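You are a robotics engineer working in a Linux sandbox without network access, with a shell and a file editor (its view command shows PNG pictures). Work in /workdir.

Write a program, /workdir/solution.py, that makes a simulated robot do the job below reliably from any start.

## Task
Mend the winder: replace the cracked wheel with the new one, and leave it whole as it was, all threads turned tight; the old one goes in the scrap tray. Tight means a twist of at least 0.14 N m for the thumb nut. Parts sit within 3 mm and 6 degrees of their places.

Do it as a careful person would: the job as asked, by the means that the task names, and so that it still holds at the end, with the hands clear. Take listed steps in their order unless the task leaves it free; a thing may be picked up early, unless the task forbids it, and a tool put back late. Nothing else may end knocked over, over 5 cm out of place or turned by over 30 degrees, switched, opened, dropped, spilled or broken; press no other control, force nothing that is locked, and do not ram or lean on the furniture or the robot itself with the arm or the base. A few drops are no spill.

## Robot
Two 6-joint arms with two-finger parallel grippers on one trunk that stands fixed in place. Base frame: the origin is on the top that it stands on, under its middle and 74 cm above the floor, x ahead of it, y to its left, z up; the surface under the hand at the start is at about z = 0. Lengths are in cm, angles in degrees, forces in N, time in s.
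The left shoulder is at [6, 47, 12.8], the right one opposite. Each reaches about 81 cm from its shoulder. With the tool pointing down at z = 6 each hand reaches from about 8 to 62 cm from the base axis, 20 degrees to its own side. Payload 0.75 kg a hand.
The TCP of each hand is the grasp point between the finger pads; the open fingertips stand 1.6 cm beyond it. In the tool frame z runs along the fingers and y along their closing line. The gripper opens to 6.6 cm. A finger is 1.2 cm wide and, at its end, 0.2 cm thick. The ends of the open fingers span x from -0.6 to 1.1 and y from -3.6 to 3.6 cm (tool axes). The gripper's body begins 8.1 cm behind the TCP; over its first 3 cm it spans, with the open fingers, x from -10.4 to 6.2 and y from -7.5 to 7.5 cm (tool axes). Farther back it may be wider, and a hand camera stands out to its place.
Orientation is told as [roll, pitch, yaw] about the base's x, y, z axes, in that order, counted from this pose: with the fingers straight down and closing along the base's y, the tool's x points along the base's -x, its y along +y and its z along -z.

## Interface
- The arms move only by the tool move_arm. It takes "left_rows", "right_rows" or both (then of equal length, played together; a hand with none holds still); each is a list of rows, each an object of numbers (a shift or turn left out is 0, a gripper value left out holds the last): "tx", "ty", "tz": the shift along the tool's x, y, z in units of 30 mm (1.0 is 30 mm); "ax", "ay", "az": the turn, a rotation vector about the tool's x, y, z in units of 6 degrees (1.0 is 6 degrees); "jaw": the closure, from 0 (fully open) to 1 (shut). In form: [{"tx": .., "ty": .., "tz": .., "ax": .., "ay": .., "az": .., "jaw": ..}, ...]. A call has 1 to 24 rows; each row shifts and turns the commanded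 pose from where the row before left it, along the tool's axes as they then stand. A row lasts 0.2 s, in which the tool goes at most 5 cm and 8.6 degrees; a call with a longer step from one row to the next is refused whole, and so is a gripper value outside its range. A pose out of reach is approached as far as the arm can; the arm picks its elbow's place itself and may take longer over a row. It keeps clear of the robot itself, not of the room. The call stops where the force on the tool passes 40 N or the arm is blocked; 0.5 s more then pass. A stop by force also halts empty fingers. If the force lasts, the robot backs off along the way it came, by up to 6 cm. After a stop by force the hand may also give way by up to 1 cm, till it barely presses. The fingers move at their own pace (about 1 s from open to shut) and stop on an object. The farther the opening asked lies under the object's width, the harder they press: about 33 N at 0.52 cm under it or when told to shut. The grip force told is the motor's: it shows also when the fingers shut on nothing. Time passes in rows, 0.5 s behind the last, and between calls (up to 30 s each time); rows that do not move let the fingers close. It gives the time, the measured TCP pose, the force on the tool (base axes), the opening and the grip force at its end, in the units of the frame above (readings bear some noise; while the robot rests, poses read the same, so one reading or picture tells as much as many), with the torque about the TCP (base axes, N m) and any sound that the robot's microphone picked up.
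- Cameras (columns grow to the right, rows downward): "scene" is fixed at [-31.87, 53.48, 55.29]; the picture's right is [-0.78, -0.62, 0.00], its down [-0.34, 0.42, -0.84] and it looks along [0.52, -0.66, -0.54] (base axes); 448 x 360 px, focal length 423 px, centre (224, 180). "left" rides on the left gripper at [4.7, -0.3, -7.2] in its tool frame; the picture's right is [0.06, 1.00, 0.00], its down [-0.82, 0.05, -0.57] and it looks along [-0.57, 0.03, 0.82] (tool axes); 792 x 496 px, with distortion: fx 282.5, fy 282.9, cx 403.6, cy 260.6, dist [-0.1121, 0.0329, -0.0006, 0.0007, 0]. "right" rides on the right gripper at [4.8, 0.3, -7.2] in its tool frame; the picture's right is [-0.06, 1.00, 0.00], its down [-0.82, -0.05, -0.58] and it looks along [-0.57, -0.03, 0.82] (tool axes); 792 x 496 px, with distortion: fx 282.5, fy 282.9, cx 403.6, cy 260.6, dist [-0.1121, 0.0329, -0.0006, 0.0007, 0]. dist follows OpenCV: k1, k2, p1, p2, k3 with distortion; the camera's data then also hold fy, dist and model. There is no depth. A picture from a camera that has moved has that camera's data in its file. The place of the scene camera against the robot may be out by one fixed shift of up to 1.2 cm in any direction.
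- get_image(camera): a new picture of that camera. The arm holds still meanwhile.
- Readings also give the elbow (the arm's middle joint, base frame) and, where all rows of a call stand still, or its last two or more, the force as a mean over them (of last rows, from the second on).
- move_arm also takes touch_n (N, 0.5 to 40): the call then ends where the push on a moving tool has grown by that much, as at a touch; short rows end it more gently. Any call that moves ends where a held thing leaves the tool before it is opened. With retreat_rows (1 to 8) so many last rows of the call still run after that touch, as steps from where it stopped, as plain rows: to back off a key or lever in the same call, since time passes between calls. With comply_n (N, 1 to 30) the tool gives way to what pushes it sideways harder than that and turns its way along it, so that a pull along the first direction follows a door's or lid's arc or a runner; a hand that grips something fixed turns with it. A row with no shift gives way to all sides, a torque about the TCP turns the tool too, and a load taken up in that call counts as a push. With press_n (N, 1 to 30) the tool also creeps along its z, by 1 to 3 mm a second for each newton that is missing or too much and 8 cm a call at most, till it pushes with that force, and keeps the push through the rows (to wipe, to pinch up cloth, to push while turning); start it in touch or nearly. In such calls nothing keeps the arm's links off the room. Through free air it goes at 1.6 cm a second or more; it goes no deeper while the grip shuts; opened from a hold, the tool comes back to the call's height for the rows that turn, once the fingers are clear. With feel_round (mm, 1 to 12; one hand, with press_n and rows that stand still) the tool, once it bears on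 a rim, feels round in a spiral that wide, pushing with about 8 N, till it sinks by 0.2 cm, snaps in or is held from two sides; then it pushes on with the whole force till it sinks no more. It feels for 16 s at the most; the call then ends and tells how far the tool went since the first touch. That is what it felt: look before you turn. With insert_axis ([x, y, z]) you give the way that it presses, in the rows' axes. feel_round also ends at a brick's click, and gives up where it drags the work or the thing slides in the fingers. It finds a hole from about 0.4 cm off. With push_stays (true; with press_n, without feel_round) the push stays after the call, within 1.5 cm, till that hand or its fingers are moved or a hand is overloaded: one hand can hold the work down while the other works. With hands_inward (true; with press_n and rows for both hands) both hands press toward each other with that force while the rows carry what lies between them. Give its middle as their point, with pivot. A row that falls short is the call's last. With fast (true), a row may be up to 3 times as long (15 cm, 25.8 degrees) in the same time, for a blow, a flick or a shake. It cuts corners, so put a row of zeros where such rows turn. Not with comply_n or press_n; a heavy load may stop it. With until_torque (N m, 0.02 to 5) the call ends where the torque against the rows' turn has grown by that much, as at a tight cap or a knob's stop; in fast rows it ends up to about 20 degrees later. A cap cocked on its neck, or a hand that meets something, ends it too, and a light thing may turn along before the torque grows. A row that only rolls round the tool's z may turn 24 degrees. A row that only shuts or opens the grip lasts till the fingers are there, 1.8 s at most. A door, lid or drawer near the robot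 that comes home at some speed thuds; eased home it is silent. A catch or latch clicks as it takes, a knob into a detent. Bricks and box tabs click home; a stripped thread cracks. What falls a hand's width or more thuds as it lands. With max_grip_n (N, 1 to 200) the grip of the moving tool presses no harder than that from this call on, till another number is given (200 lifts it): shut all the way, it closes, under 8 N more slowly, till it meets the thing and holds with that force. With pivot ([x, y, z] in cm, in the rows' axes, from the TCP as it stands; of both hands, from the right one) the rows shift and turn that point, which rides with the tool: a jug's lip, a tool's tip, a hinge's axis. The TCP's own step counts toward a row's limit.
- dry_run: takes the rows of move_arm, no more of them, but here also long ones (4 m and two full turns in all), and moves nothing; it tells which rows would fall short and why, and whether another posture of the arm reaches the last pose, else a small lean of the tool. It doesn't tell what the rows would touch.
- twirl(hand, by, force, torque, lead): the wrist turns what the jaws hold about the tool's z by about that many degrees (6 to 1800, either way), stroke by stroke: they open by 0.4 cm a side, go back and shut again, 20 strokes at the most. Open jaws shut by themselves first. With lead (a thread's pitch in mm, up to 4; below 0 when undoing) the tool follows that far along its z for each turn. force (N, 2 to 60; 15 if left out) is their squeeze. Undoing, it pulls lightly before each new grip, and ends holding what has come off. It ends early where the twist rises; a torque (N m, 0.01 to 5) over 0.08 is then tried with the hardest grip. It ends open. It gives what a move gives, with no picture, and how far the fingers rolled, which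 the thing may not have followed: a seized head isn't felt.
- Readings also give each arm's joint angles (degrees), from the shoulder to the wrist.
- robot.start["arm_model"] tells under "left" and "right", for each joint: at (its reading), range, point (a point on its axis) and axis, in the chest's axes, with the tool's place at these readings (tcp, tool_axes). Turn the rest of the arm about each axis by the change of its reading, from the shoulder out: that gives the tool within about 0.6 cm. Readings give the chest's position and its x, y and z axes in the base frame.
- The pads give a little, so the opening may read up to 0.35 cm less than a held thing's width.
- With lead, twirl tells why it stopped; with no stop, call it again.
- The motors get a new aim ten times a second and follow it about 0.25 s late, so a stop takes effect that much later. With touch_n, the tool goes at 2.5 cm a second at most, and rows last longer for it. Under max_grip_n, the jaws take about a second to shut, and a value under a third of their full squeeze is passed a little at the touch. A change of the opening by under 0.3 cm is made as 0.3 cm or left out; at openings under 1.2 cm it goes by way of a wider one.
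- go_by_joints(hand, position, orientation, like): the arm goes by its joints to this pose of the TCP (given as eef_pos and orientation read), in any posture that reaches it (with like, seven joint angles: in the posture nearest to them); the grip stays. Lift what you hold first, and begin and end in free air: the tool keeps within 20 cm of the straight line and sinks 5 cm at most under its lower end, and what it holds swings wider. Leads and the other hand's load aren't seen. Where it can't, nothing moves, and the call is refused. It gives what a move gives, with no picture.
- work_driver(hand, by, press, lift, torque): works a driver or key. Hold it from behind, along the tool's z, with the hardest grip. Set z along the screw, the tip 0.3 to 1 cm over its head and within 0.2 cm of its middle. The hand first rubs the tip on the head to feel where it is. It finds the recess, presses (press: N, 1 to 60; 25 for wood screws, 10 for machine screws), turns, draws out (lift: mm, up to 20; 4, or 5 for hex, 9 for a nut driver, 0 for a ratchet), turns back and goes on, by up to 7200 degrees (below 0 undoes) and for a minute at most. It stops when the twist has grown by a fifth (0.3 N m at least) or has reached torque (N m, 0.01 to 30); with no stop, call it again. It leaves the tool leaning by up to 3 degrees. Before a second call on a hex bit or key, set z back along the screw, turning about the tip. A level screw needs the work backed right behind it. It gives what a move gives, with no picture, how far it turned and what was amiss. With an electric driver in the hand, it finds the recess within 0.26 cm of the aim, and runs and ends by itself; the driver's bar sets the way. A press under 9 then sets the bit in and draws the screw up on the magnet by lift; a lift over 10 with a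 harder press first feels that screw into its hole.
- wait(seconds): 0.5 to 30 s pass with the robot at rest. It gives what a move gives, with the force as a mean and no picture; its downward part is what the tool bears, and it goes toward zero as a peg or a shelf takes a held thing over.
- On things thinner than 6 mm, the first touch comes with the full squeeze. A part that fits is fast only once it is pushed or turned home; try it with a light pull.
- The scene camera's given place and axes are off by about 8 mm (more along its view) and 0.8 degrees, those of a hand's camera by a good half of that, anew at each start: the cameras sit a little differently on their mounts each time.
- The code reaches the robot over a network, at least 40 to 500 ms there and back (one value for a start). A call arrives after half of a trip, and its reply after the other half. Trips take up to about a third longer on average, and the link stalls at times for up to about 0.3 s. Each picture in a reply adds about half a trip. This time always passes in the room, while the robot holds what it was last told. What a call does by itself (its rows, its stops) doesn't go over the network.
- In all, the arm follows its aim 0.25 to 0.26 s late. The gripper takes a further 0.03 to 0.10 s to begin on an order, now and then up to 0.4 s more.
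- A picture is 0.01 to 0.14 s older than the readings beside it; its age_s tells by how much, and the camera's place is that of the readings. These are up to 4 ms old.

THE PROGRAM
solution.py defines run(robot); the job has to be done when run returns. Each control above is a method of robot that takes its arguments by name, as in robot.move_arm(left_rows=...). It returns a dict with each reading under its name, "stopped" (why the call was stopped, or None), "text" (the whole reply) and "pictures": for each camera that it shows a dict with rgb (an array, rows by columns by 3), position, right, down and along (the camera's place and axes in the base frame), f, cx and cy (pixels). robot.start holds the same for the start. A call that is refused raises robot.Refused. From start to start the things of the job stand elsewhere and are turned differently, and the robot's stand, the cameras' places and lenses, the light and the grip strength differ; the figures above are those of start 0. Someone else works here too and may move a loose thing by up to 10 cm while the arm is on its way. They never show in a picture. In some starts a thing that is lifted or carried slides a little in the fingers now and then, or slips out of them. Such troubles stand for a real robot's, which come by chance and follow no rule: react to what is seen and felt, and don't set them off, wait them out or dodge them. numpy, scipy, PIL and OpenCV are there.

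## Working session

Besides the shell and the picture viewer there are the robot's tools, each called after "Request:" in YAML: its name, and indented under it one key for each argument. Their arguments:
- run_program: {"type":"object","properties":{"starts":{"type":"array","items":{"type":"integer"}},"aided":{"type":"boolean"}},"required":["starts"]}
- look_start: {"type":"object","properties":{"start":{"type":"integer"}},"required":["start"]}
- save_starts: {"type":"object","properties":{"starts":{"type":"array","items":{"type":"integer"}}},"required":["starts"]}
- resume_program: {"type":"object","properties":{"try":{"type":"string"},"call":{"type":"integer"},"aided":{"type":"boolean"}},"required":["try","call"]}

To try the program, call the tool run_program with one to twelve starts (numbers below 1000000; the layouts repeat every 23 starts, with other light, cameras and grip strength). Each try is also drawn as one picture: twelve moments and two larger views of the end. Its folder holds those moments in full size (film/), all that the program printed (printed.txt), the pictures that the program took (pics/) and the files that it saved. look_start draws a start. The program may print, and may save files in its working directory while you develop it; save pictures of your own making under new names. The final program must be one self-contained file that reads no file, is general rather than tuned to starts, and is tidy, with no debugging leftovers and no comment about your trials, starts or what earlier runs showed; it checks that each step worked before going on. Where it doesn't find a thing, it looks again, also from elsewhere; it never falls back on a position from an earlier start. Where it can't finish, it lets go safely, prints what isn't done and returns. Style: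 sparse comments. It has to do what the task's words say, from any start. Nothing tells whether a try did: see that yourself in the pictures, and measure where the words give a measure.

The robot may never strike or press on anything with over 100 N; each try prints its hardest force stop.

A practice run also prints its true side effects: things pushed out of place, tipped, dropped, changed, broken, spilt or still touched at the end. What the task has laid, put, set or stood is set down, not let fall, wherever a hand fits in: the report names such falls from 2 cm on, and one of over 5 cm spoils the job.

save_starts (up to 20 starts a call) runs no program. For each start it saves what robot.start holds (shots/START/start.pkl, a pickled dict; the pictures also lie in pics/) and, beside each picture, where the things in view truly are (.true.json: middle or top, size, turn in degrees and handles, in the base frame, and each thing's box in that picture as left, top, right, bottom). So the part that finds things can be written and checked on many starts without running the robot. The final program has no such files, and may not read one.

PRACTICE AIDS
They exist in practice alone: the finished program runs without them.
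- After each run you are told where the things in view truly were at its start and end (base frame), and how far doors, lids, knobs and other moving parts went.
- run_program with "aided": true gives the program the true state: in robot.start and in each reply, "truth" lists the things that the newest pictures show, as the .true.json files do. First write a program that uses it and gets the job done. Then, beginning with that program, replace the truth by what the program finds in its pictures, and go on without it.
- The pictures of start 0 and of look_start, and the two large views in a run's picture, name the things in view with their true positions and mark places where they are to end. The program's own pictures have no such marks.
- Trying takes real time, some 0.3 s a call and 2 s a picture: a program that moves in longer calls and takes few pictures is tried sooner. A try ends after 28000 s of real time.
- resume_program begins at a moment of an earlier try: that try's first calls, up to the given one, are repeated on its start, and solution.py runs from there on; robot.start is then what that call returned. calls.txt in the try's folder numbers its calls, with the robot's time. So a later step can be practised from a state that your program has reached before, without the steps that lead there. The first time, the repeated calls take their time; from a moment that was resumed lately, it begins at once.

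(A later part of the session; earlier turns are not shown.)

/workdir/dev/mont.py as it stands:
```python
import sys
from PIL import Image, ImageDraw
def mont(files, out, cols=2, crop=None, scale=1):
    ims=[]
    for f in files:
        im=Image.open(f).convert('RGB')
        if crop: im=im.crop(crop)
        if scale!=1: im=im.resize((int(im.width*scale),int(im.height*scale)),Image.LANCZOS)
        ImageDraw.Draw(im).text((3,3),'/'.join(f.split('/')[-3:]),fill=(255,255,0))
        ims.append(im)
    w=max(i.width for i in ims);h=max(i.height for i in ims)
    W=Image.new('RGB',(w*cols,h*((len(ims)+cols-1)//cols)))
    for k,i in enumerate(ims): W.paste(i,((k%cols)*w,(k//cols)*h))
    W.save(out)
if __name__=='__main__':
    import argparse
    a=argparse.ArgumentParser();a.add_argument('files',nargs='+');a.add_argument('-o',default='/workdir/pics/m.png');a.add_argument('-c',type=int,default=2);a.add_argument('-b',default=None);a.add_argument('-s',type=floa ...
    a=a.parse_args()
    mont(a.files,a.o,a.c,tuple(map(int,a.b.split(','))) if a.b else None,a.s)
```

Request:
run_program:
  starts: [0,4,19,20,27]
  aided: true

```text
start 0: the program ran to its end; ended at 83 s after 64 calls; force stops 0; side effects: none; picture: runs/016_start0/film.png
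truly, at the start (base frame, cm): bobbin winder middle [18.2, -2.5, 3.8], turned -94.0 degrees; new wheel middle [18.9, -24.2, 2.5], turned -16.0 degrees; bearing bridge middle [18.4, 0.5, 4.1], turned -94.0 degrees; crank middle [18.4, 1.1, 7.2], turned -94.0 degrees; thumb nut middle [18.4, 0.5, 7.0], turned -94.0 degrees; cracked wheel middle [18.4, 0.5, 3.5], turned -94.0 degrees; scrap tray top [14.7, 21.3, 0.4], turned -63.0 degrees; winder leaflet middle [39.1, -4.1, 13.3], turned -97.0 degrees; spare wheel board middle [14.9, -21.3, 1.0], turned -106.0 degrees; scrap tray middle [14.7, 21.3, 1.3], turned -63.0 degrees
truly, at the end (base frame, cm): bobbin winder middle [18.2, -2.5, 3.8], turned -94.0 degrees; new wheel middle [18.9, -24.2, 2.5], turned -16.0 degrees; bearing bridge middle [18.4, 0.5, 4.1], turned -94.0 degrees; crank middle [18.4, 1.1, 7.2], turned -94.0 degrees; thumb nut middle [18.4, 0.5, 7.0], turned -94.0 degrees; cracked wheel middle [18.4, 0.5, 3.5], turned -94.0 degrees; scrap tray top [14.7, 21.3, 0.4], turned -63.0 degrees; winder leaflet middle [39.1, -4.1, 13.3], turned -97.0 degrees; scrap tray middle [14.7, 21.3, 1.3], turned -63.0 degrees; spare wheel board middle [14.9, -21.3, 1.0], turned -106.0 degrees

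start 4: the program ran to its end; ended at 64 s after 66 calls; force stops 0; side effects: none; picture: runs/016_start4/film.png
truly, at the start (base frame, cm): bobbin winder middle [13.0, 0.2, 3.8], turned -86.0 degrees; new wheel middle [15.0, -24.4, 2.5], turned 163.0 degrees; bearing bridge middle [12.8, 3.2, 4.1], turned -86.0 degrees; crank middle [12.8, 3.7, 7.2], turned -86.0 degrees; thumb nut middle [12.8, 3.2, 7.0], turned -86.0 degrees; cracked wheel middle [12.8, 3.2, 3.5], turned -86.0 degrees; scrap tray top [17.9, 27.9, 0.4], turned -121.0 degrees; winder leaflet middle [43.4, -4.6, 13.3], turned -85.0 degrees; scrap tray middle [17.9, 27.9, 1.3], turned -121.0 degrees; spare wheel board middle [19.5, -22.8, 1.0], turned -102.0 degrees
truly, at the end (base frame, cm): bobbin winder middle [13.0, 0.2, 3.8], turned -86.0 degrees; new wheel middle [15.0, -24.4, 2.5], turned 163.0 degrees; bearing bridge middle [12.8, 3.2, 4.1], turned -86.0 degrees; crank middle [12.8, 3.7, 7.2], turned -86.0 degrees; thumb nut middle [12.8, 3.2, 7.0], turned -86.0 degrees; cracked wheel middle [12.8, 3.2, 3.5], turned -86.0 degrees; scrap tray top [17.9, 27.9, 0.4], turned -121.0 degrees; scrap tray middle [17.9, 27.9, 1.3], turned -121.0 degrees; spare wheel board middle [19.5, -22.8, 1.0], turned -102.0 degrees; winder leaflet middle [43.4, -4.6, 13.3], turned -85.0 degrees

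start 19: the program ran to its end; ended at 66 s after 65 calls; force stops 0; side effects: none; picture: runs/016_start19/film.png
truly, at the start (base frame, cm): bobbin winder middle [18.8, -4.2, 3.8], turned -80.0 degrees; new wheel middle [19.9, -27.0, 2.5], turned -56.0 degrees; bearing bridge middle [18.3, -1.3, 4.1], turned -80.0 degrees; crank middle [18.2, -0.8, 7.2], turned -80.0 degrees; thumb nut middle [18.3, -1.3, 7.0], turned -80.0 degrees; cracked wheel middle [18.3, -1.3, 3.5], turned -80.0 degrees; scrap tray top [11.5, 15.8, 0.4], turned -91.0 degrees; winder leaflet middle [40.8, 5.3, 13.3], turned -84.0 degrees; spare wheel board middle [15.5, -25.3, 1.0], turned -70.0 degrees; scrap tray middle [11.5, 15.8, 1.3], turned -91.0 degrees
truly, at the end (base frame, cm): bobbin winder middle [18.8, -4.2, 3.8], turned -80.0 degrees; new wheel middle [19.9, -27.0, 2.5], turned -56.0 degrees; bearing bridge middle [18.3, -1.3, 4.1], turned -80.0 degrees; crank middle [18.2, -0.8, 7.2], turned -80.0 degrees; thumb nut middle [18.3, -1.3, 7.0], turned -80.0 degrees; cracked wheel middle [18.3, -1.3, 3.5], turned -80.0 degrees; scrap tray top [11.5, 15.8, 0.4], turned -91.0 degrees; scrap tray middle [11.5, 15.8, 1.3], turned -91.0 degrees; winder leaflet middle [40.8, 5.3, 13.3], turned -84.0 degrees; spare wheel board middle [15.5, -25.3, 1.0], turned -70.0 degrees

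start 20: the program ran to its end; ended at 51 s after 66 calls; force stops 0; side effects: none; picture: runs/016_start20/film.png
truly, at the start (base frame, cm): bobbin winder middle [15.7, -3.1, 3.8], turned -68.0 degrees; new wheel middle [13.7, -31.9, 2.5], turned 44.0 degrees; bearing bridge middle [14.6, -0.3, 4.1], turned -68.0 degrees; crank middle [14.4, 0.1, 7.2], turned -68.0 degrees; thumb nut middle [14.6, -0.3, 7.0], turned -68.0 degrees; cracked wheel middle [14.6, -0.3, 3.5], turned -68.0 degrees; scrap tray top [12.3, 22.4, 0.4], turned -108.0 degrees; winder leaflet middle [40.8, -2.2, 13.3], turned -81.0 degrees; spare wheel board middle [17.2, -25.7, 1.0], turned -72.0 degrees; scrap tray middle [12.3, 22.4, 1.3], turned -108.0 degrees
truly, at the end (base frame, cm): bobbin winder middle [15.7, -3.1, 3.8], turned -68.0 degrees; new wheel middle [13.7, -31.9, 2.5], turned 44.0 degrees; bearing bridge middle [14.6, -0.3, 4.1], turned -68.0 degrees; crank middle [14.4, 0.1, 7.2], turned -68.0 degrees; thumb nut middle [14.6, -0.3, 7.0], turned -68.0 degrees; cracked wheel middle [14.6, -0.3, 3.5], turned -68.0 degrees; scrap tray top [12.3, 22.4, 0.4], turned -108.0 degrees; scrap tray middle [12.3, 22.4, 1.3], turned -108.0 degrees; winder leaflet middle [40.8, -2.2, 13.3], turned -81.0 degrees; spare wheel board middle [17.2, -25.7, 1.0], turned -72.0 degrees

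start 27: the program ran to its end; ended at 49 s after 64 calls; force stops 0; side effects: none; picture: runs/016_start27/film.png
truly, at the start (base frame, cm): bobbin winder middle [13.0, 0.2, 3.8], turned -86.0 degrees; new wheel middle [15.0, -24.4, 2.5], turned 163.0 degrees; bearing bridge middle [12.8, 3.2, 4.1], turned -86.0 degrees; crank middle [12.8, 3.7, 7.2], turned -86.0 degrees; thumb nut middle [12.8, 3.2, 7.0], turned -86.0 degrees; cracked wheel middle [12.8, 3.2, 3.5], turned -86.0 degrees; scrap tray top [17.9, 27.9, 0.4], turned -121.0 degrees; winder leaflet middle [43.4, -4.6, 13.3], turned -85.0 degrees; scrap tray middle [17.9, 27.9, 1.3], turned -121.0 degrees; spare wheel board middle [19.5, -22.8, 1.0], turned -102.0 degrees
truly, at the end (base frame, cm): bobbin winder middle [13.0, 0.2, 3.8], turned -86.0 degrees; new wheel middle [15.0, -24.4, 2.5], turned 163.0 degrees; bearing bridge middle [12.8, 3.2, 4.1], turned -86.0 degrees; crank middle [12.8, 3.7, 7.2], turned -86.0 degrees; thumb nut middle [12.8, 3.2, 7.0], turned -86.0 degrees; cracked wheel middle [12.8, 3.2, 3.5], turned -86.0 degrees; scrap tray top [17.9, 27.9, 0.4], turned -121.0 degrees; scrap tray middle [17.9, 27.9, 1.3], turned -121.0 degrees; spare wheel board middle [19.5, -22.8, 1.0], turned -102.0 degrees; winder leaflet middle [43.4, -4.6, 13.3], turned -85.0 degrees
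```

```bash
cd /workdir; for s in 0 4 19 20 27; do echo == $s; grep  '^REP\|^lean' runs/016_start$s/log.txt | cut -c5-250 | sed "s/[(),']//g"; grep -v '^REP' runs/016_start$s/log.txt | grep -i 'sound\|crack\|stopped' | cut -c1-300; done
```

```text
== 0
 0
-20 -20.0 Mt 0.08 Mz -0.08 pos [ 0.03 -0.01 -0.05] 2.72 32.4 [bobbi -94.0 [18.2 -2.5] crank -94.0 [18.4 1.1] thumb -94.0 [18.4 0.5]]
-19 -19.9 Mt 0.421 Mz -0.42 pos [ 0.03  0.   -0.05] 2.72 32.5 
-18 -18.7 Mt 0.41 Mz -0.41 pos [ 0.03  0.   -0.05] 2.72 32.9 
-17 -17.8 Mt 0.39 Mz -0.39 pos [ 0.03  0.   -0.05] 2.72 33.1 [bobbi -94.0 [18.2 -2.5] crank -94.0 [18.4 1.1] thumb -92.0 [18.4 0.5]]
-16 -16.5 Mt 0.39 Mz -0.39 pos [ 0.03  0.   -0.05] 2.72 32.8 
-14 -14.8 Mt 0.36 Mz -0.36 pos [ 0.03  0.   -0.05] 2.72 32.7 
-12 -12.5 Mt 0.34 Mz -0.34 pos [ 0.03  0.01 -0.05] 2.72 32.9 [bobbi -94.0 [18.2 -2.5] crank -94.0 [18.4 1.1] thumb -86.0 [18.4 0.5]]
-10 -10.4 Mt 0.31 Mz -0.31 pos [ 0.03  0.   -0.05] 2.72 32.9 
-6 -6.4 Mt 0.299 Mz -0.3 pos [ 0.03  0.01 -0.05] 2.72 33.1 
-2 -2.5 Mt 0.26 Mz -0.26 pos [ 0.03  0.01 -0.04] 2.72 33.7 [bobbi -94.0 [18.2 -2.5] crank -94.0 [18.4 1.1] thumb -76.0 [18.4 0.5]]
5 4.8 Mt 0.179 Mz -0.18 pos [ 0.03  0.02 -0.04] 2.72 33.1 
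12 11.9 Mt 0.159 Mz -0.16 pos [ 0.02  0.02 -0.04] 2.72 33.3 
20 19.9 Mt 0.12 Mz -0.12 pos [ 0.02  0.03 -0.03] 2.72 33.2 [bobbi -94.0 [18.2 -2.5] crank -94.0 [18.4 1.1] thumb -54.0 [18.4 0.5]]
12 11.9 Mt -0.12 Mz 0.12 pos [ 0.03  0.02 -0.04] 2.72 32.7 
5 5.3 Mt -0.17 Mz 0.17 pos [ 0.03  0.02 -0.04] 2.72 33.0 
0 0.6 Mt -0.26 Mz 0.26 pos [ 0.03  0.01 -0.05] 2.72 32.8 [bobbi -94.0 [18.2 -2.5] crank -94.0 [18.4 1.1] thumb -73.0 [18.4 0.5]]
-4 -3.4 Mt -0.27 Mz 0.27 pos [ 0.03  0.01 -0.05] 2.72 32.5 
-8 -7.5 Mt -0.32 Mz 0.32 pos [ 0.03  0.   -0.05] 2.72 32.9 
-11 -10.3 Mt -0.37 Mz 0.37 pos [ 0.04  0.   -0.04] 2.72 32.5 [bobbi -94.0 [18.2 -2.5] crank -94.0 [18.4 1.1] thumb -84.0 [18.4 0.5]]
-14 -13.5 Mt -0.24 Mz 0.24 pos [-0.01  0.   -0.05] 2.72 32.7 
-17 -16.5 Mt -0.3 Mz 0.3 pos [ 0.02  0.   -0.05] 2.72 32.8 
-20 -19.6 Mt -0.33 Mz 0.33 pos [ 0.02  0.   -0.03] 2.69 33.2 [bobbi -94.0 [18.2 -2.5] crank -94.0 [18.4 1.1] thumb -85.0 [18.4 0.5]]
-23 -22.4 Mt -0.37 Mz 0.37 pos [ 0.01  0.01 -0.03] 2.69 32.8 
20 20.0 Mt 0.05 Mz -0.05 pos [-0. -0.  0.] 2.69 33.1 [bobbi -94.0 [18.2 -2.5] crank -94.0 [18.4 1.1] thumb -86.0 [18.4 0.5]]
19 19.5 Mt -0.38 Mz 0.38 pos [-0.    0.   -0.01] 2.69 33.1 
18 18.9 Mt -0.36 Mz 0.36 pos [-0.    0.01 -0.01] 2.69 33.2 
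17 17.8 Mt -0.36 Mz 0.36 pos [-0.    0.01 -0.01] 2.69 32.8 [bobbi -94.0 [18.2 -2.5] crank -94.0 [18.4 1.1] thumb -88.0 [18.4 0.5]]
15 15.5 Mt -0.39 Mz 0.39 pos [-0.    0.01 -0.01] 2.69 32.6 
13 13.6 Mt -0.39 Mz 0.39 pos [-0. -0. -0.] 2.69 33.3 
10 11.1 Mt -0.54 Mz 0.54 pos [-0.   -0.01 -0.  ] 2.69 33.0 [bobbi -94.0 [18.2 -2.5] crank -94.0 [18.4 1.1] thumb -94.0 [18.4 0.5]]
7 7.9 Mt -0.42 Mz 0.42 pos [ 0.08  0.03 -0.01] 2.69 33.0 
4 4.6 Mt -0.39 Mz 0.39 pos [ 0.09  0.03 -0.  ] 2.69 32.8 
0 0.7 Mt -0.33 Mz 0.33 pos [0.11 0.02 0.01] 2.69 32.8 [bobbi -94.0 [18.2 -2.5] crank -94.0 [18.4 1.1] thumb -94.0 [18.4 0.5]]
-5 -4.3 Mt -0.37 Mz 0.37 pos [ 0.03 -0.    0.01] 2.69 33.0 
-10 -9.3 Mt -0.47 Mz 0.47 pos [-0.06 -0.01  0.01] 2.69 33.3 
-15 -14.2 Mt -0.5 Mz 0.5 pos [-0.2  -0.02  0.02] 2.72 33.0 [bobbi -94.0 [18.2 -2.5] crank -94.0 [18.4 1.1] thumb -94.0 [18.4 0.5]]
== 4
 17
-20 -20.2 Mt -0.114 Mz 0.12 pos [-0.08  0.01  0.1 ] 2.69 33.0 [bobbi -86.0 [13.0 0.2] crank -86.0 [12.8 3.7] thumb -86.0 [12.8 3.2]]
-19 -19.8 Mt 0.27 Mz -0.32 pos [-0.1 -0.   0.1] 2.69 32.5 
-18 -18.9 Mt 0.433 Mz -0.4 pos [-0.1 -0.   0.1] 2.69 32.9 
-17 -17.9 Mt 0.299 Mz -0.39 pos [-0.1   0.01  0.1 ] 2.69 32.7 [bobbi -86.0 [13.0 0.2] crank -86.0 [12.8 3.7] thumb -84.0 [12.8 3.2]]
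-16 -16.6 Mt 0.391 Mz -0.37 pos [-0.1  -0.    0.09] 2.69 32.9 
-14 -14.6 Mt 0.338 Mz -0.39 pos [-0.1 -0.   0.1] 2.69 32.6 
-12 -12.7 Mt 0.42 Mz -0.4 pos [-0.12 -0.01  0.1 ] 2.69 33.1 [bobbi -86.0 [13.0 0.2] crank -86.0 [12.8 3.7] thumb -80.0 [12.8 3.2]]
-10 -10.5 Mt 0.367 Mz -0.38 pos [-0.12 -0.01  0.1 ] 2.69 33.2 
-6 -6.7 Mt 0.345 Mz -0.33 pos [-0.12 -0.02  0.11] 2.69 33.8 
-2 -2.2 Mt 0.224 Mz -0.3 pos [-0.13 -0.01  0.11] 2.69 32.8 [bobbi -86.0 [13.0 0.2] crank -86.0 [12.8 3.7] thumb -69.0 [12.8 3.2]]
5 4.3 Mt 0.235 Mz -0.24 pos [-0.12 -0.02  0.12] 2.69 33.1 
12 11.8 Mt 0.122 Mz -0.13 pos [-0.12 -0.05  0.13] 2.69 32.9 
20 19.9 Mt 0.004 Mz -0.09 pos [-0.12 -0.04  0.11] 2.69 32.9 [bobbi -86.0 [13.0 0.2] crank -86.0 [12.8 3.7] thumb -47.0 [12.8 3.2]]
12 11.9 Mt -0.004 Mz 0.12 pos [-0.11 -0.    0.11] 2.69 32.9 
5 5.3 Mt -0.198 Mz 0.25 pos [-0.11 -0.01  0.11] 2.69 33.2 
0 0.2 Mt -0.23 Mz 0.31 pos [-0.1  -0.01  0.11] 2.69 33.4 [bobbi -86.0 [13.0 0.2] crank -86.0 [12.8 3.7] thumb -67.0 [12.8 3.2]]
-4 -3.3 Mt -0.26 Mz 0.31 pos [-0.11  0.01  0.11] 2.69 33.1 
-8 -7.5 Mt -0.269 Mz 0.36 pos [-0.1   0.01  0.1 ] 2.69 32.8 
-11 -10.6 Mt -0.236 Mz 0.32 pos [-0.09  0.02  0.13] 2.69 32.5 [bobbi -86.0 [13.0 0.2] crank -86.0 [12.8 3.7] thumb -77.0 [12.8 3.2]]
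-14 -13.4 Mt -0.417 Mz 0.44 pos [-0.09  0.03  0.12] 2.69 32.2 
-17 -16.5 Mt -0.31 Mz 0.4 pos [-0.09 -0.    0.11] 2.69 33.0 
-20 -19.4 Mt -0.377 Mz 0.4 pos [-0.09  0.02  0.1 ] 2.69 33.1 [bobbi -86.0 [13.0 0.2] crank -86.0 [12.8 3.7] thumb -84.0 [12.8 3.2]]
-23 -22.3 Mt -0.397 Mz 0.46 pos [-0.09  0.01  0.1 ] 2.69 33.0 
20 20.1 Mt 0.141 Mz -0.1 pos [ 0.05  0.08 -0.03] 2.69 33.5 [bobbi -86.0 [13.0 0.2] crank -86.0 [12.8 3.7] thumb -86.0 [12.8 3.2]]
19 19.6 Mt -0.301 Mz 0.29 pos [ 0.05  0.08 -0.03] 2.69 32.9 
18 18.7 Mt -0.425 Mz 0.5 pos [ 0.05  0.07 -0.04] 2.69 32.5 
17 17.7 Mt -0.281 Mz 0.4 pos [ 0.04  0.06 -0.04] 2.67 33.0 [bobbi -86.0 [13.0 0.2] crank -86.0 [12.8 3.7] thumb -86.0 [12.8 3.2]]
15 15.9 Mt -0.38 Mz 0.43 pos [ 0.03  0.07 -0.04] 2.69 33.1 
13 13.9 Mt -0.369 Mz 0.43 pos [ 0.08  0.09 -0.03] 2.69 33.2 
10 10.6 Mt -0.259 Mz 0.34 pos [ 0.06  0.04 -0.03] 2.69 33.6 [bobbi -86.0 [13.0 0.2] crank -86.0 [12.8 3.7] thumb -86.0 [12.8 3.2]]
7 7.7 Mt -0.295 Mz 0.35 pos [ 0.05  0.05 -0.03] 2.69 32.8 
4 4.6 Mt -0.382 Mz 0.43 pos [ 0.06  0.04 -0.03] 2.69 33.1 
0 0.9 Mt -0.453 Mz 0.5 pos [ 0.05  0.03 -0.04] 2.69 33.4 [bobbi -86.0 [13.0 0.2] crank -86.0 [12.8 3.7] thumb -86.0 [12.8 3.2]]
-5 -4.2 Mt -0.468 Mz 0.51 pos [ 0.07  0.03 -0.04] 2.71 32.9 
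-10 -8.8 Mt -0.393 Mz 0.44 pos [ 0.19  0.01 -0.05] 2.74 33.2 
-15 -14.1 Mt -0.281 Mz 0.35 pos [ 0.23  0.03 -0.03] 2.71 33.4 [bobbi -86.0 [13.0 0.2] crank -86.0 [12.8 3.7] thumb -86.0 [12.8 3.2]]
== 19
 0
-20 -20.1 Mt -0.06 Mz 0.06 pos [0.03 0.   0.01] 2.74 30.0 [bobbi -80.0 [18.8 -4.2] crank -80.0 [18.2 -0.8] thumb -80.0 [18.3 -1.3]]
-19 -19.7 Mt 0.4 Mz -0.4 pos [0.04 0.   0.01] 2.74 29.6 
-18 -18.4 Mt 0.33 Mz -0.33 pos [0.03 0.   0.  ] 2.74 29.4 
-17 -17.8 Mt 0.35 Mz -0.35 pos [0.04 0.   0.  ] 2.72 30.1 [bobbi -80.0 [18.8 -4.2] crank -80.0 [18.2 -0.8] thumb -80.0 [18.3 -1.3]]
-16 -16.2 Mt 0.16 Mz -0.16 pos [ 0.07 -0.02  0.  ] 2.72 30.3 
-14 -14.4 Mt 0.28 Mz -0.28 pos [ 0.05 -0.01 -0.02] 2.72 30.0 
-12 -12.5 Mt 0.28 Mz -0.28 pos [ 0.06 -0.02 -0.01] 2.72 29.7 [bobbi -80.0 [18.8 -4.2] crank -80.0 [18.2 -0.8] thumb -80.0 [18.3 -1.3]]
-10 -10.6 Mt 0.29 Mz -0.29 pos [ 0.08 -0.02 -0.01] 2.69 30.0 
-6 -6.6 Mt 0.35 Mz -0.35 pos [ 0.06  0.   -0.01] 2.69 29.6 
-2 -2.7 Mt 0.4 Mz -0.4 pos [ 0.08  0.02 -0.01] 2.69 29.6 [bobbi -80.0 [18.8 -4.2] crank -80.0 [18.2 -0.8] thumb -75.0 [18.3 -1.3]]
5 4.5 Mt 0.29 Mz -0.29 pos [ 0.08  0.03 -0.01] 2.69 30.1 
12 11.3 Mt 0.29 Mz -0.29 pos [0.09 0.05 0.  ] 2.69 29.4 
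20 19.6 Mt 0.19 Mz -0.19 pos [ 0.12  0.04 -0.02] 2.69 29.5 [bobbi -80.0 [18.8 -4.2] crank -80.0 [18.2 -0.8] thumb -53.0 [18.3 -1.3]]
12 12.2 Mt -0.23 Mz 0.23 pos [ 0.12  0.02 -0.02] 2.69 29.9 
5 5.2 Mt -0.28 Mz 0.28 pos [ 0.11  0.01 -0.02] 2.69 30.2 
0 0.5 Mt -0.39 Mz 0.39 pos [ 0.1  -0.   -0.02] 2.69 30.5 [bobbi -80.0 [18.8 -4.2] crank -80.0 [18.2 -0.8] thumb -71.0 [18.3 -1.3]]
-4 -3.5 Mt -0.36 Mz 0.36 pos [ 0.1  -0.01 -0.03] 2.69 30.0 
-8 -7.4 Mt -0.37 Mz 0.37 pos [ 0.12 -0.01  0.  ] 2.69 30.3 
-11 -10.1 Mt -0.46 Mz 0.46 pos [ 0.11 -0.02 -0.  ] 2.69 29.8 [bobbi -80.0 [18.8 -4.2] crank -80.0 [18.2 -0.8] thumb -80.0 [18.3 -1.3]]
-14 -13.0 Mt -0.52 Mz 0.52 pos [ 0.1  -0.03  0.  ] 2.72 29.9 
-17 -16.4 Mt -0.51 Mz 0.51 pos [ 0.03 -0.02  0.03] 2.72 30.0 
-20 -19.4 Mt -0.39 Mz 0.39 pos [ 0.07 -0.03  0.03] 2.74 29.7 [bobbi -80.0 [18.8 -4.2] crank -80.0 [18.2 -0.8] thumb -80.0 [18.3 -1.3]]
-23 -22.4 Mt -0.42 Mz 0.42 pos [ 0.02 -0.02  0.03] 2.74 30.1 
20 20.2 Mt -0.1 Mz 0.1 pos [0.12 0.08 0.03] 2.72 29.6 [bobbi -80.0 [18.8 -4.2] crank -80.0 [18.2 -0.8] thumb -80.0 [18.3 -1.3]]
19 18.9 Mt -0.31 Mz 0.31 pos [0.1  0.07 0.03] 2.72 30.2 
18 18.1 Mt -0.28 Mz 0.28 pos [0.08 0.07 0.03] 2.72 30.3 
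17 17.3 Mt -0.22 Mz 0.22 pos [0.07 0.02 0.04] 2.72 30.2 [bobbi -80.0 [18.8 -4.2] crank -80.0 [18.2 -0.8] thumb -80.0 [18.3 -1.3]]
15 15.2 Mt -0.3 Mz 0.3 pos [0.03 0.02 0.04] 2.72 30.2 
13 13.5 Mt -0.29 Mz 0.29 pos [0.03 0.02 0.04] 2.69 30.2 
10 10.7 Mt -0.38 Mz 0.38 pos [-0.04  0.02  0.02] 2.69 30.2 [bobbi -80.0 [18.8 -4.2] crank -80.0 [18.2 -0.8] thumb -80.0 [18.3 -1.3]]
7 7.7 Mt -0.52 Mz 0.52 pos [-0.07  0.03  0.02] 2.69 30.0 
4 4.7 Mt -0.43 Mz 0.43 pos [-0.08  0.03  0.03] 2.69 30.4 
0 0.6 Mt -0.39 Mz 0.39 pos [-0.08  0.03  0.03] 2.69 30.4 [bobbi -80.0 [18.8 -4.2] crank -80.0 [18.2 -0.8] thumb -80.0 [18.3 -1.3]]
-5 -4.6 Mt -0.29 Mz 0.29 pos [-0.08  0.03  0.03] 2.69 29.2 
-10 -9.4 Mt -0.4 Mz 0.4 pos [-0.03  0.02  0.03] 2.69 30.0 
-15 -14.0 Mt -0.48 Mz 0.48 pos [-0.12  0.08  0.03] 2.69 29.7 [bobbi -80.0 [18.8 -4.2] crank -80.0 [18.2 -0.8] thumb -80.0 [18.3 -1.3]]
== 20
 17
-20 -19.6 Mt 0.078 Mz -0.05 pos [ 0.03 -0.04  0.04] 2.69 33.4 [bobbi -68.0 [15.7 -3.1] crank -68.0 [14.4 0.1] thumb -68.0 [14.6 -0.3]]
-19 -19.2 Mt 0.219 Mz -0.34 pos [ 0.04 -0.05  0.04] 2.69 33.6 
-18 -18.3 Mt 0.296 Mz -0.4 pos [ 0.03 -0.04  0.04] 2.69 33.2 
-17 -17.4 Mt 0.287 Mz -0.37 pos [ 0.03 -0.05  0.04] 2.69 33.2 [bobbi -68.0 [15.7 -3.1] crank -68.0 [14.4 0.1] thumb -66.0 [14.6 -0.3]]
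-16 -16.3 Mt 0.335 Mz -0.4 pos [ 0.03 -0.05  0.04] 2.69 33.4 
-14 -14.8 Mt 0.382 Mz -0.39 pos [ 0.02 -0.05  0.04] 2.69 32.6 
-12 -12.8 Mt 0.4 Mz -0.41 pos [ 0.05 -0.02  0.05] 2.69 32.5 [bobbi -68.0 [15.7 -3.1] crank -68.0 [14.4 0.1] thumb -62.0 [14.6 -0.3]]
-10 -10.6 Mt 0.36 Mz -0.38 pos [ 0.05 -0.02  0.05] 2.69 32.9 
-6 -6.3 Mt 0.363 Mz -0.37 pos [ 0.05 -0.02  0.06] 2.69 32.4 
-2 -2.4 Mt 0.266 Mz -0.27 pos [ 0.06 -0.03  0.05] 2.69 32.9 [bobbi -68.0 [15.7 -3.1] crank -68.0 [14.4 0.1] thumb -52.0 [14.6 -0.3]]
5 4.8 Mt 0.21 Mz -0.23 pos [ 0.06 -0.    0.04] 2.69 33.0 
12 11.9 Mt 0.133 Mz -0.17 pos [0.04 0.01 0.06] 2.69 33.0 
20 19.9 Mt 0.082 Mz -0.18 pos [ 0.03 -0.01  0.04] 2.69 33.3 [bobbi -68.0 [15.7 -3.1] crank -68.0 [14.4 0.1] thumb -29.0 [14.6 -0.3]]
12 12.3 Mt -0.105 Mz 0.17 pos [0.04 0.01 0.05] 2.69 33.3 
5 5.1 Mt -0.109 Mz 0.2 pos [ 0.05 -0.03  0.04] 2.69 32.8 
0 0.4 Mt -0.234 Mz 0.28 pos [ 0.05 -0.03  0.04] 2.69 33.0 [bobbi -68.0 [15.7 -3.1] crank -68.0 [14.4 0.1] thumb -48.0 [14.6 -0.3]]
-4 -3.5 Mt -0.269 Mz 0.33 pos [0.04 0.02 0.04] 2.69 32.9 
-8 -7.4 Mt -0.273 Mz 0.33 pos [0.04 0.02 0.04] 2.69 32.9 
-11 -10.3 Mt -0.271 Mz 0.34 pos [ 0.04 -0.02  0.03] 2.69 33.3 [bobbi -68.0 [15.7 -3.1] crank -68.0 [14.4 0.1] thumb -58.0 [14.6 -0.3]]
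-14 -13.2 Mt -0.255 Mz 0.33 pos [ 0.03 -0.01  0.01] 2.69 33.2 
-17 -16.0 Mt -0.382 Mz 0.39 pos [ 0.03 -0.01  0.01] 2.69 33.0 
-20 -19.2 Mt -0.242 Mz 0.32 pos [-0.   -0.03  0.03] 2.69 33.0 [bobbi -68.0 [15.7 -3.1] crank -68.0 [14.4 0.1] thumb -66.0 [14.6 -0.3]]
-23 -22.3 Mt -0.283 Mz 0.37 pos [-0.   -0.02  0.03] 2.68 32.7 
20 20.0 Mt 0.007 Mz -0.05 pos [ 0.02 -0.01 -0.13] 2.69 32.6 [bobbi -68.0 [15.7 -3.1] crank -68.0 [14.4 0.1] thumb -68.0 [14.6 -0.3]]
19 19.7 Mt -0.478 Mz 0.44 pos [ 0.02  0.   -0.14] 2.68 32.8 
18 18.7 Mt -0.461 Mz 0.45 pos [ 0.   -0.01 -0.14] 2.67 32.5 
17 17.8 Mt -0.466 Mz 0.49 pos [-0.02 -0.01 -0.14] 2.67 32.9 [bobbi -68.0 [15.7 -3.1] crank -68.0 [14.4 0.1] thumb -68.0 [14.6 -0.3]]
15 15.9 Mt -0.331 Mz 0.41 pos [-0.07 -0.   -0.14] 2.69 33.2 
13 14.1 Mt -0.394 Mz 0.43 pos [-0.06  0.   -0.14] 2.69 32.4 
10 10.6 Mt -0.329 Mz 0.37 pos [-0.09  0.   -0.13] 2.69 32.7 [bobbi -68.0 [15.7 -3.1] crank -68.0 [14.4 0.1] thumb -68.0 [14.6 -0.3]]
7 7.5 Mt -0.382 Mz 0.39 pos [-0.03  0.03 -0.14] 2.67 32.8 
4 4.6 Mt -0.42 Mz 0.45 pos [ 0.01 -0.   -0.13] 2.69 33.2 
0 0.8 Mt -0.482 Mz 0.54 pos [ 0.02 -0.01 -0.13] 2.7 33.2 [bobbi -68.0 [15.7 -3.1] crank -68.0 [14.4 0.1] thumb -69.0 [14.6 -0.3]]
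-5 -4.2 Mt -0.525 Mz 0.54 pos [-0.03  0.   -0.11] 2.72 32.9 
-10 -9.0 Mt -0.43 Mz 0.47 pos [-0.01  0.   -0.11] 2.73 32.9 
-15 -14.4 Mt -0.308 Mz 0.34 pos [ 0.03 -0.03 -0.1 ] 2.72 33.6 [bobbi -68.0 [15.7 -3.1] crank -68.0 [14.4 0.1] thumb -68.0 [14.6 -0.3]]
== 27
 17
-20 -20.0 Mt 0.056 Mz -0.08 pos [ 0.06  0.01 -0.05] 2.69 32.9 [bobbi -86.0 [13.0 0.2] crank -86.0 [12.8 3.7] thumb -86.0 [12.8 3.2]]
-19 -19.1 Mt 0.425 Mz -0.37 pos [ 0.06  0.   -0.05] 2.69 33.4 
-18 -18.7 Mt 0.449 Mz -0.43 pos [ 0.06 -0.01 -0.05] 2.69 33.2 
-17 -17.4 Mt 0.514 Mz -0.48 pos [ 0.05 -0.01 -0.05] 2.69 33.0 [bobbi -86.0 [13.0 0.2] crank -86.0 [12.8 3.7] thumb -84.0 [12.8 3.2]]
-16 -16.6 Mt 0.479 Mz -0.45 pos [ 0.05 -0.   -0.05] 2.69 33.0 
-14 -14.6 Mt 0.357 Mz -0.42 pos [ 0.05  0.01 -0.05] 2.69 33.0 
-12 -12.4 Mt 0.336 Mz -0.41 pos [ 0.06 -0.   -0.06] 2.69 32.3 [bobbi -86.0 [13.0 0.2] crank -86.0 [12.8 3.7] thumb -79.0 [12.8 3.2]]
-10 -10.2 Mt 0.318 Mz -0.42 pos [ 0.05  0.01 -0.05] 2.69 32.9 
-6 -6.4 Mt 0.242 Mz -0.35 pos [ 0.06  0.02 -0.04] 2.69 32.6 
-2 -2.6 Mt 0.388 Mz -0.35 pos [ 0.05  0.01 -0.03] 2.69 32.4 [bobbi -86.0 [13.0 0.2] crank -86.0 [12.8 3.7] thumb -69.0 [12.8 3.2]]
5 4.9 Mt 0.145 Mz -0.21 pos [ 0.08  0.03 -0.02] 2.69 32.7 
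12 11.8 Mt 0.142 Mz -0.2 pos [ 0.05  0.04 -0.03] 2.69 33.1 
20 20.0 Mt 0.139 Mz -0.15 pos [ 0.06  0.03 -0.04] 2.69 32.9 [bobbi -86.0 [13.0 0.2] crank -86.0 [12.8 3.7] thumb -47.0 [12.8 3.2]]
12 12.1 Mt -0.037 Mz 0.14 pos [ 0.07  0.01 -0.01] 2.69 33.6 
5 5.3 Mt -0.12 Mz 0.17 pos [ 0.06  0.01 -0.01] 2.69 32.9 
0 0.7 Mt -0.158 Mz 0.23 pos [ 0.05  0.01 -0.01] 2.69 32.9 [bobbi -86.0 [13.0 0.2] crank -86.0 [12.8 3.7] thumb -66.0 [12.8 3.2]]
-4 -3.3 Mt -0.23 Mz 0.28 pos [ 0.07 -0.   -0.02] 2.69 32.6 
-8 -7.6 Mt -0.197 Mz 0.31 pos [ 0.07 -0.01 -0.01] 2.69 32.7 
-11 -10.3 Mt -0.223 Mz 0.32 pos [ 0.08 -0.01 -0.02] 2.69 33.3 [bobbi -86.0 [13.0 0.2] crank -86.0 [12.8 3.7] thumb -75.0 [12.8 3.2]]
-14 -13.3 Mt -0.241 Mz 0.34 pos [ 0.08 -0.01 -0.02] 2.69 33.6 
-17 -16.3 Mt -0.316 Mz 0.36 pos [ 0.06 -0.01 -0.02] 2.69 33.2 
-20 -19.4 Mt -0.383 Mz 0.4 pos [ 0.05 -0.01 -0.02] 2.69 33.3 [bobbi -86.0 [13.0 0.2] crank -86.0 [12.8 3.7] thumb -84.0 [12.8 3.2]]
-23 -22.4 Mt -0.24 Mz 0.34 pos [ 0.06 -0.02 -0.01] 2.69 32.7 
20 19.9 Mt -0.074 Mz 0.1 pos [ 0.04 -0.   -0.09] 2.69 33.4 [bobbi -86.0 [13.0 0.2] crank -86.0 [12.8 3.7] thumb -86.0 [12.8 3.2]]
19 19.7 Mt -0.413 Mz 0.42 pos [ 0.03 -0.   -0.08] 2.69 33.3 
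18 18.5 Mt -0.25 Mz 0.37 pos [ 0.04 -0.01 -0.08] 2.66 33.2 
17 17.6 Mt -0.271 Mz 0.34 pos [ 0.02 -0.02 -0.07] 2.66 32.9 [bobbi -86.0 [13.0 0.2] crank -86.0 [12.8 3.7] thumb -86.0 [12.8 3.2]]
15 15.8 Mt -0.366 Mz 0.44 pos [ 0.05  0.01 -0.05] 2.69 33.6 
13 13.9 Mt -0.36 Mz 0.42 pos [ 0.07  0.03 -0.04] 2.69 33.0 
10 10.6 Mt -0.238 Mz 0.3 pos [ 0.02  0.   -0.04] 2.69 33.4 [bobbi -86.0 [13.0 0.2] crank -86.0 [12.8 3.7] thumb -86.0 [12.8 3.2]]
7 7.5 Mt -0.292 Mz 0.34 pos [ 0.05  0.   -0.04] 2.69 33.0 
4 4.8 Mt -0.248 Mz 0.31 pos [ 0.03 -0.01 -0.04] 2.69 33.3 
0 1.0 Mt -0.487 Mz 0.53 pos [ 0.01  0.02 -0.04] 2.69 33.0 [bobbi -86.0 [13.0 0.2] crank -86.0 [12.8 3.7] thumb -86.0 [12.8 3.2]]
-5 -4.0 Mt -0.442 Mz 0.5 pos [ 0.01  0.02 -0.04] 2.71 32.9 
-10 -9.1 Mt -0.335 Mz 0.39 pos [ 0.11  0.01 -0.04] 2.74 33.1 
-15 -14.2 Mt -0.311 Mz 0.37 pos [ 0.16  0.02 -0.07] 2.71 32.9 [bobbi -86.0 [13.0 0.2] crank -86.0 [12.8 3.7] thumb -86.0 [12.8 3.2]]
```

```bash
cd /workdir
python dev/mont.py $(ls runs/015_start0/pics/*left.png | tail -n 6 | sed -n '1p;2p;5p') runs/015_start0/pics/189_left.png runs/015_start0/pics/171_left.png runs/011_start8/pics/057_right.png -c 3 -b 200,20,620,380 -s 1.55
```

```text
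(no output)
```

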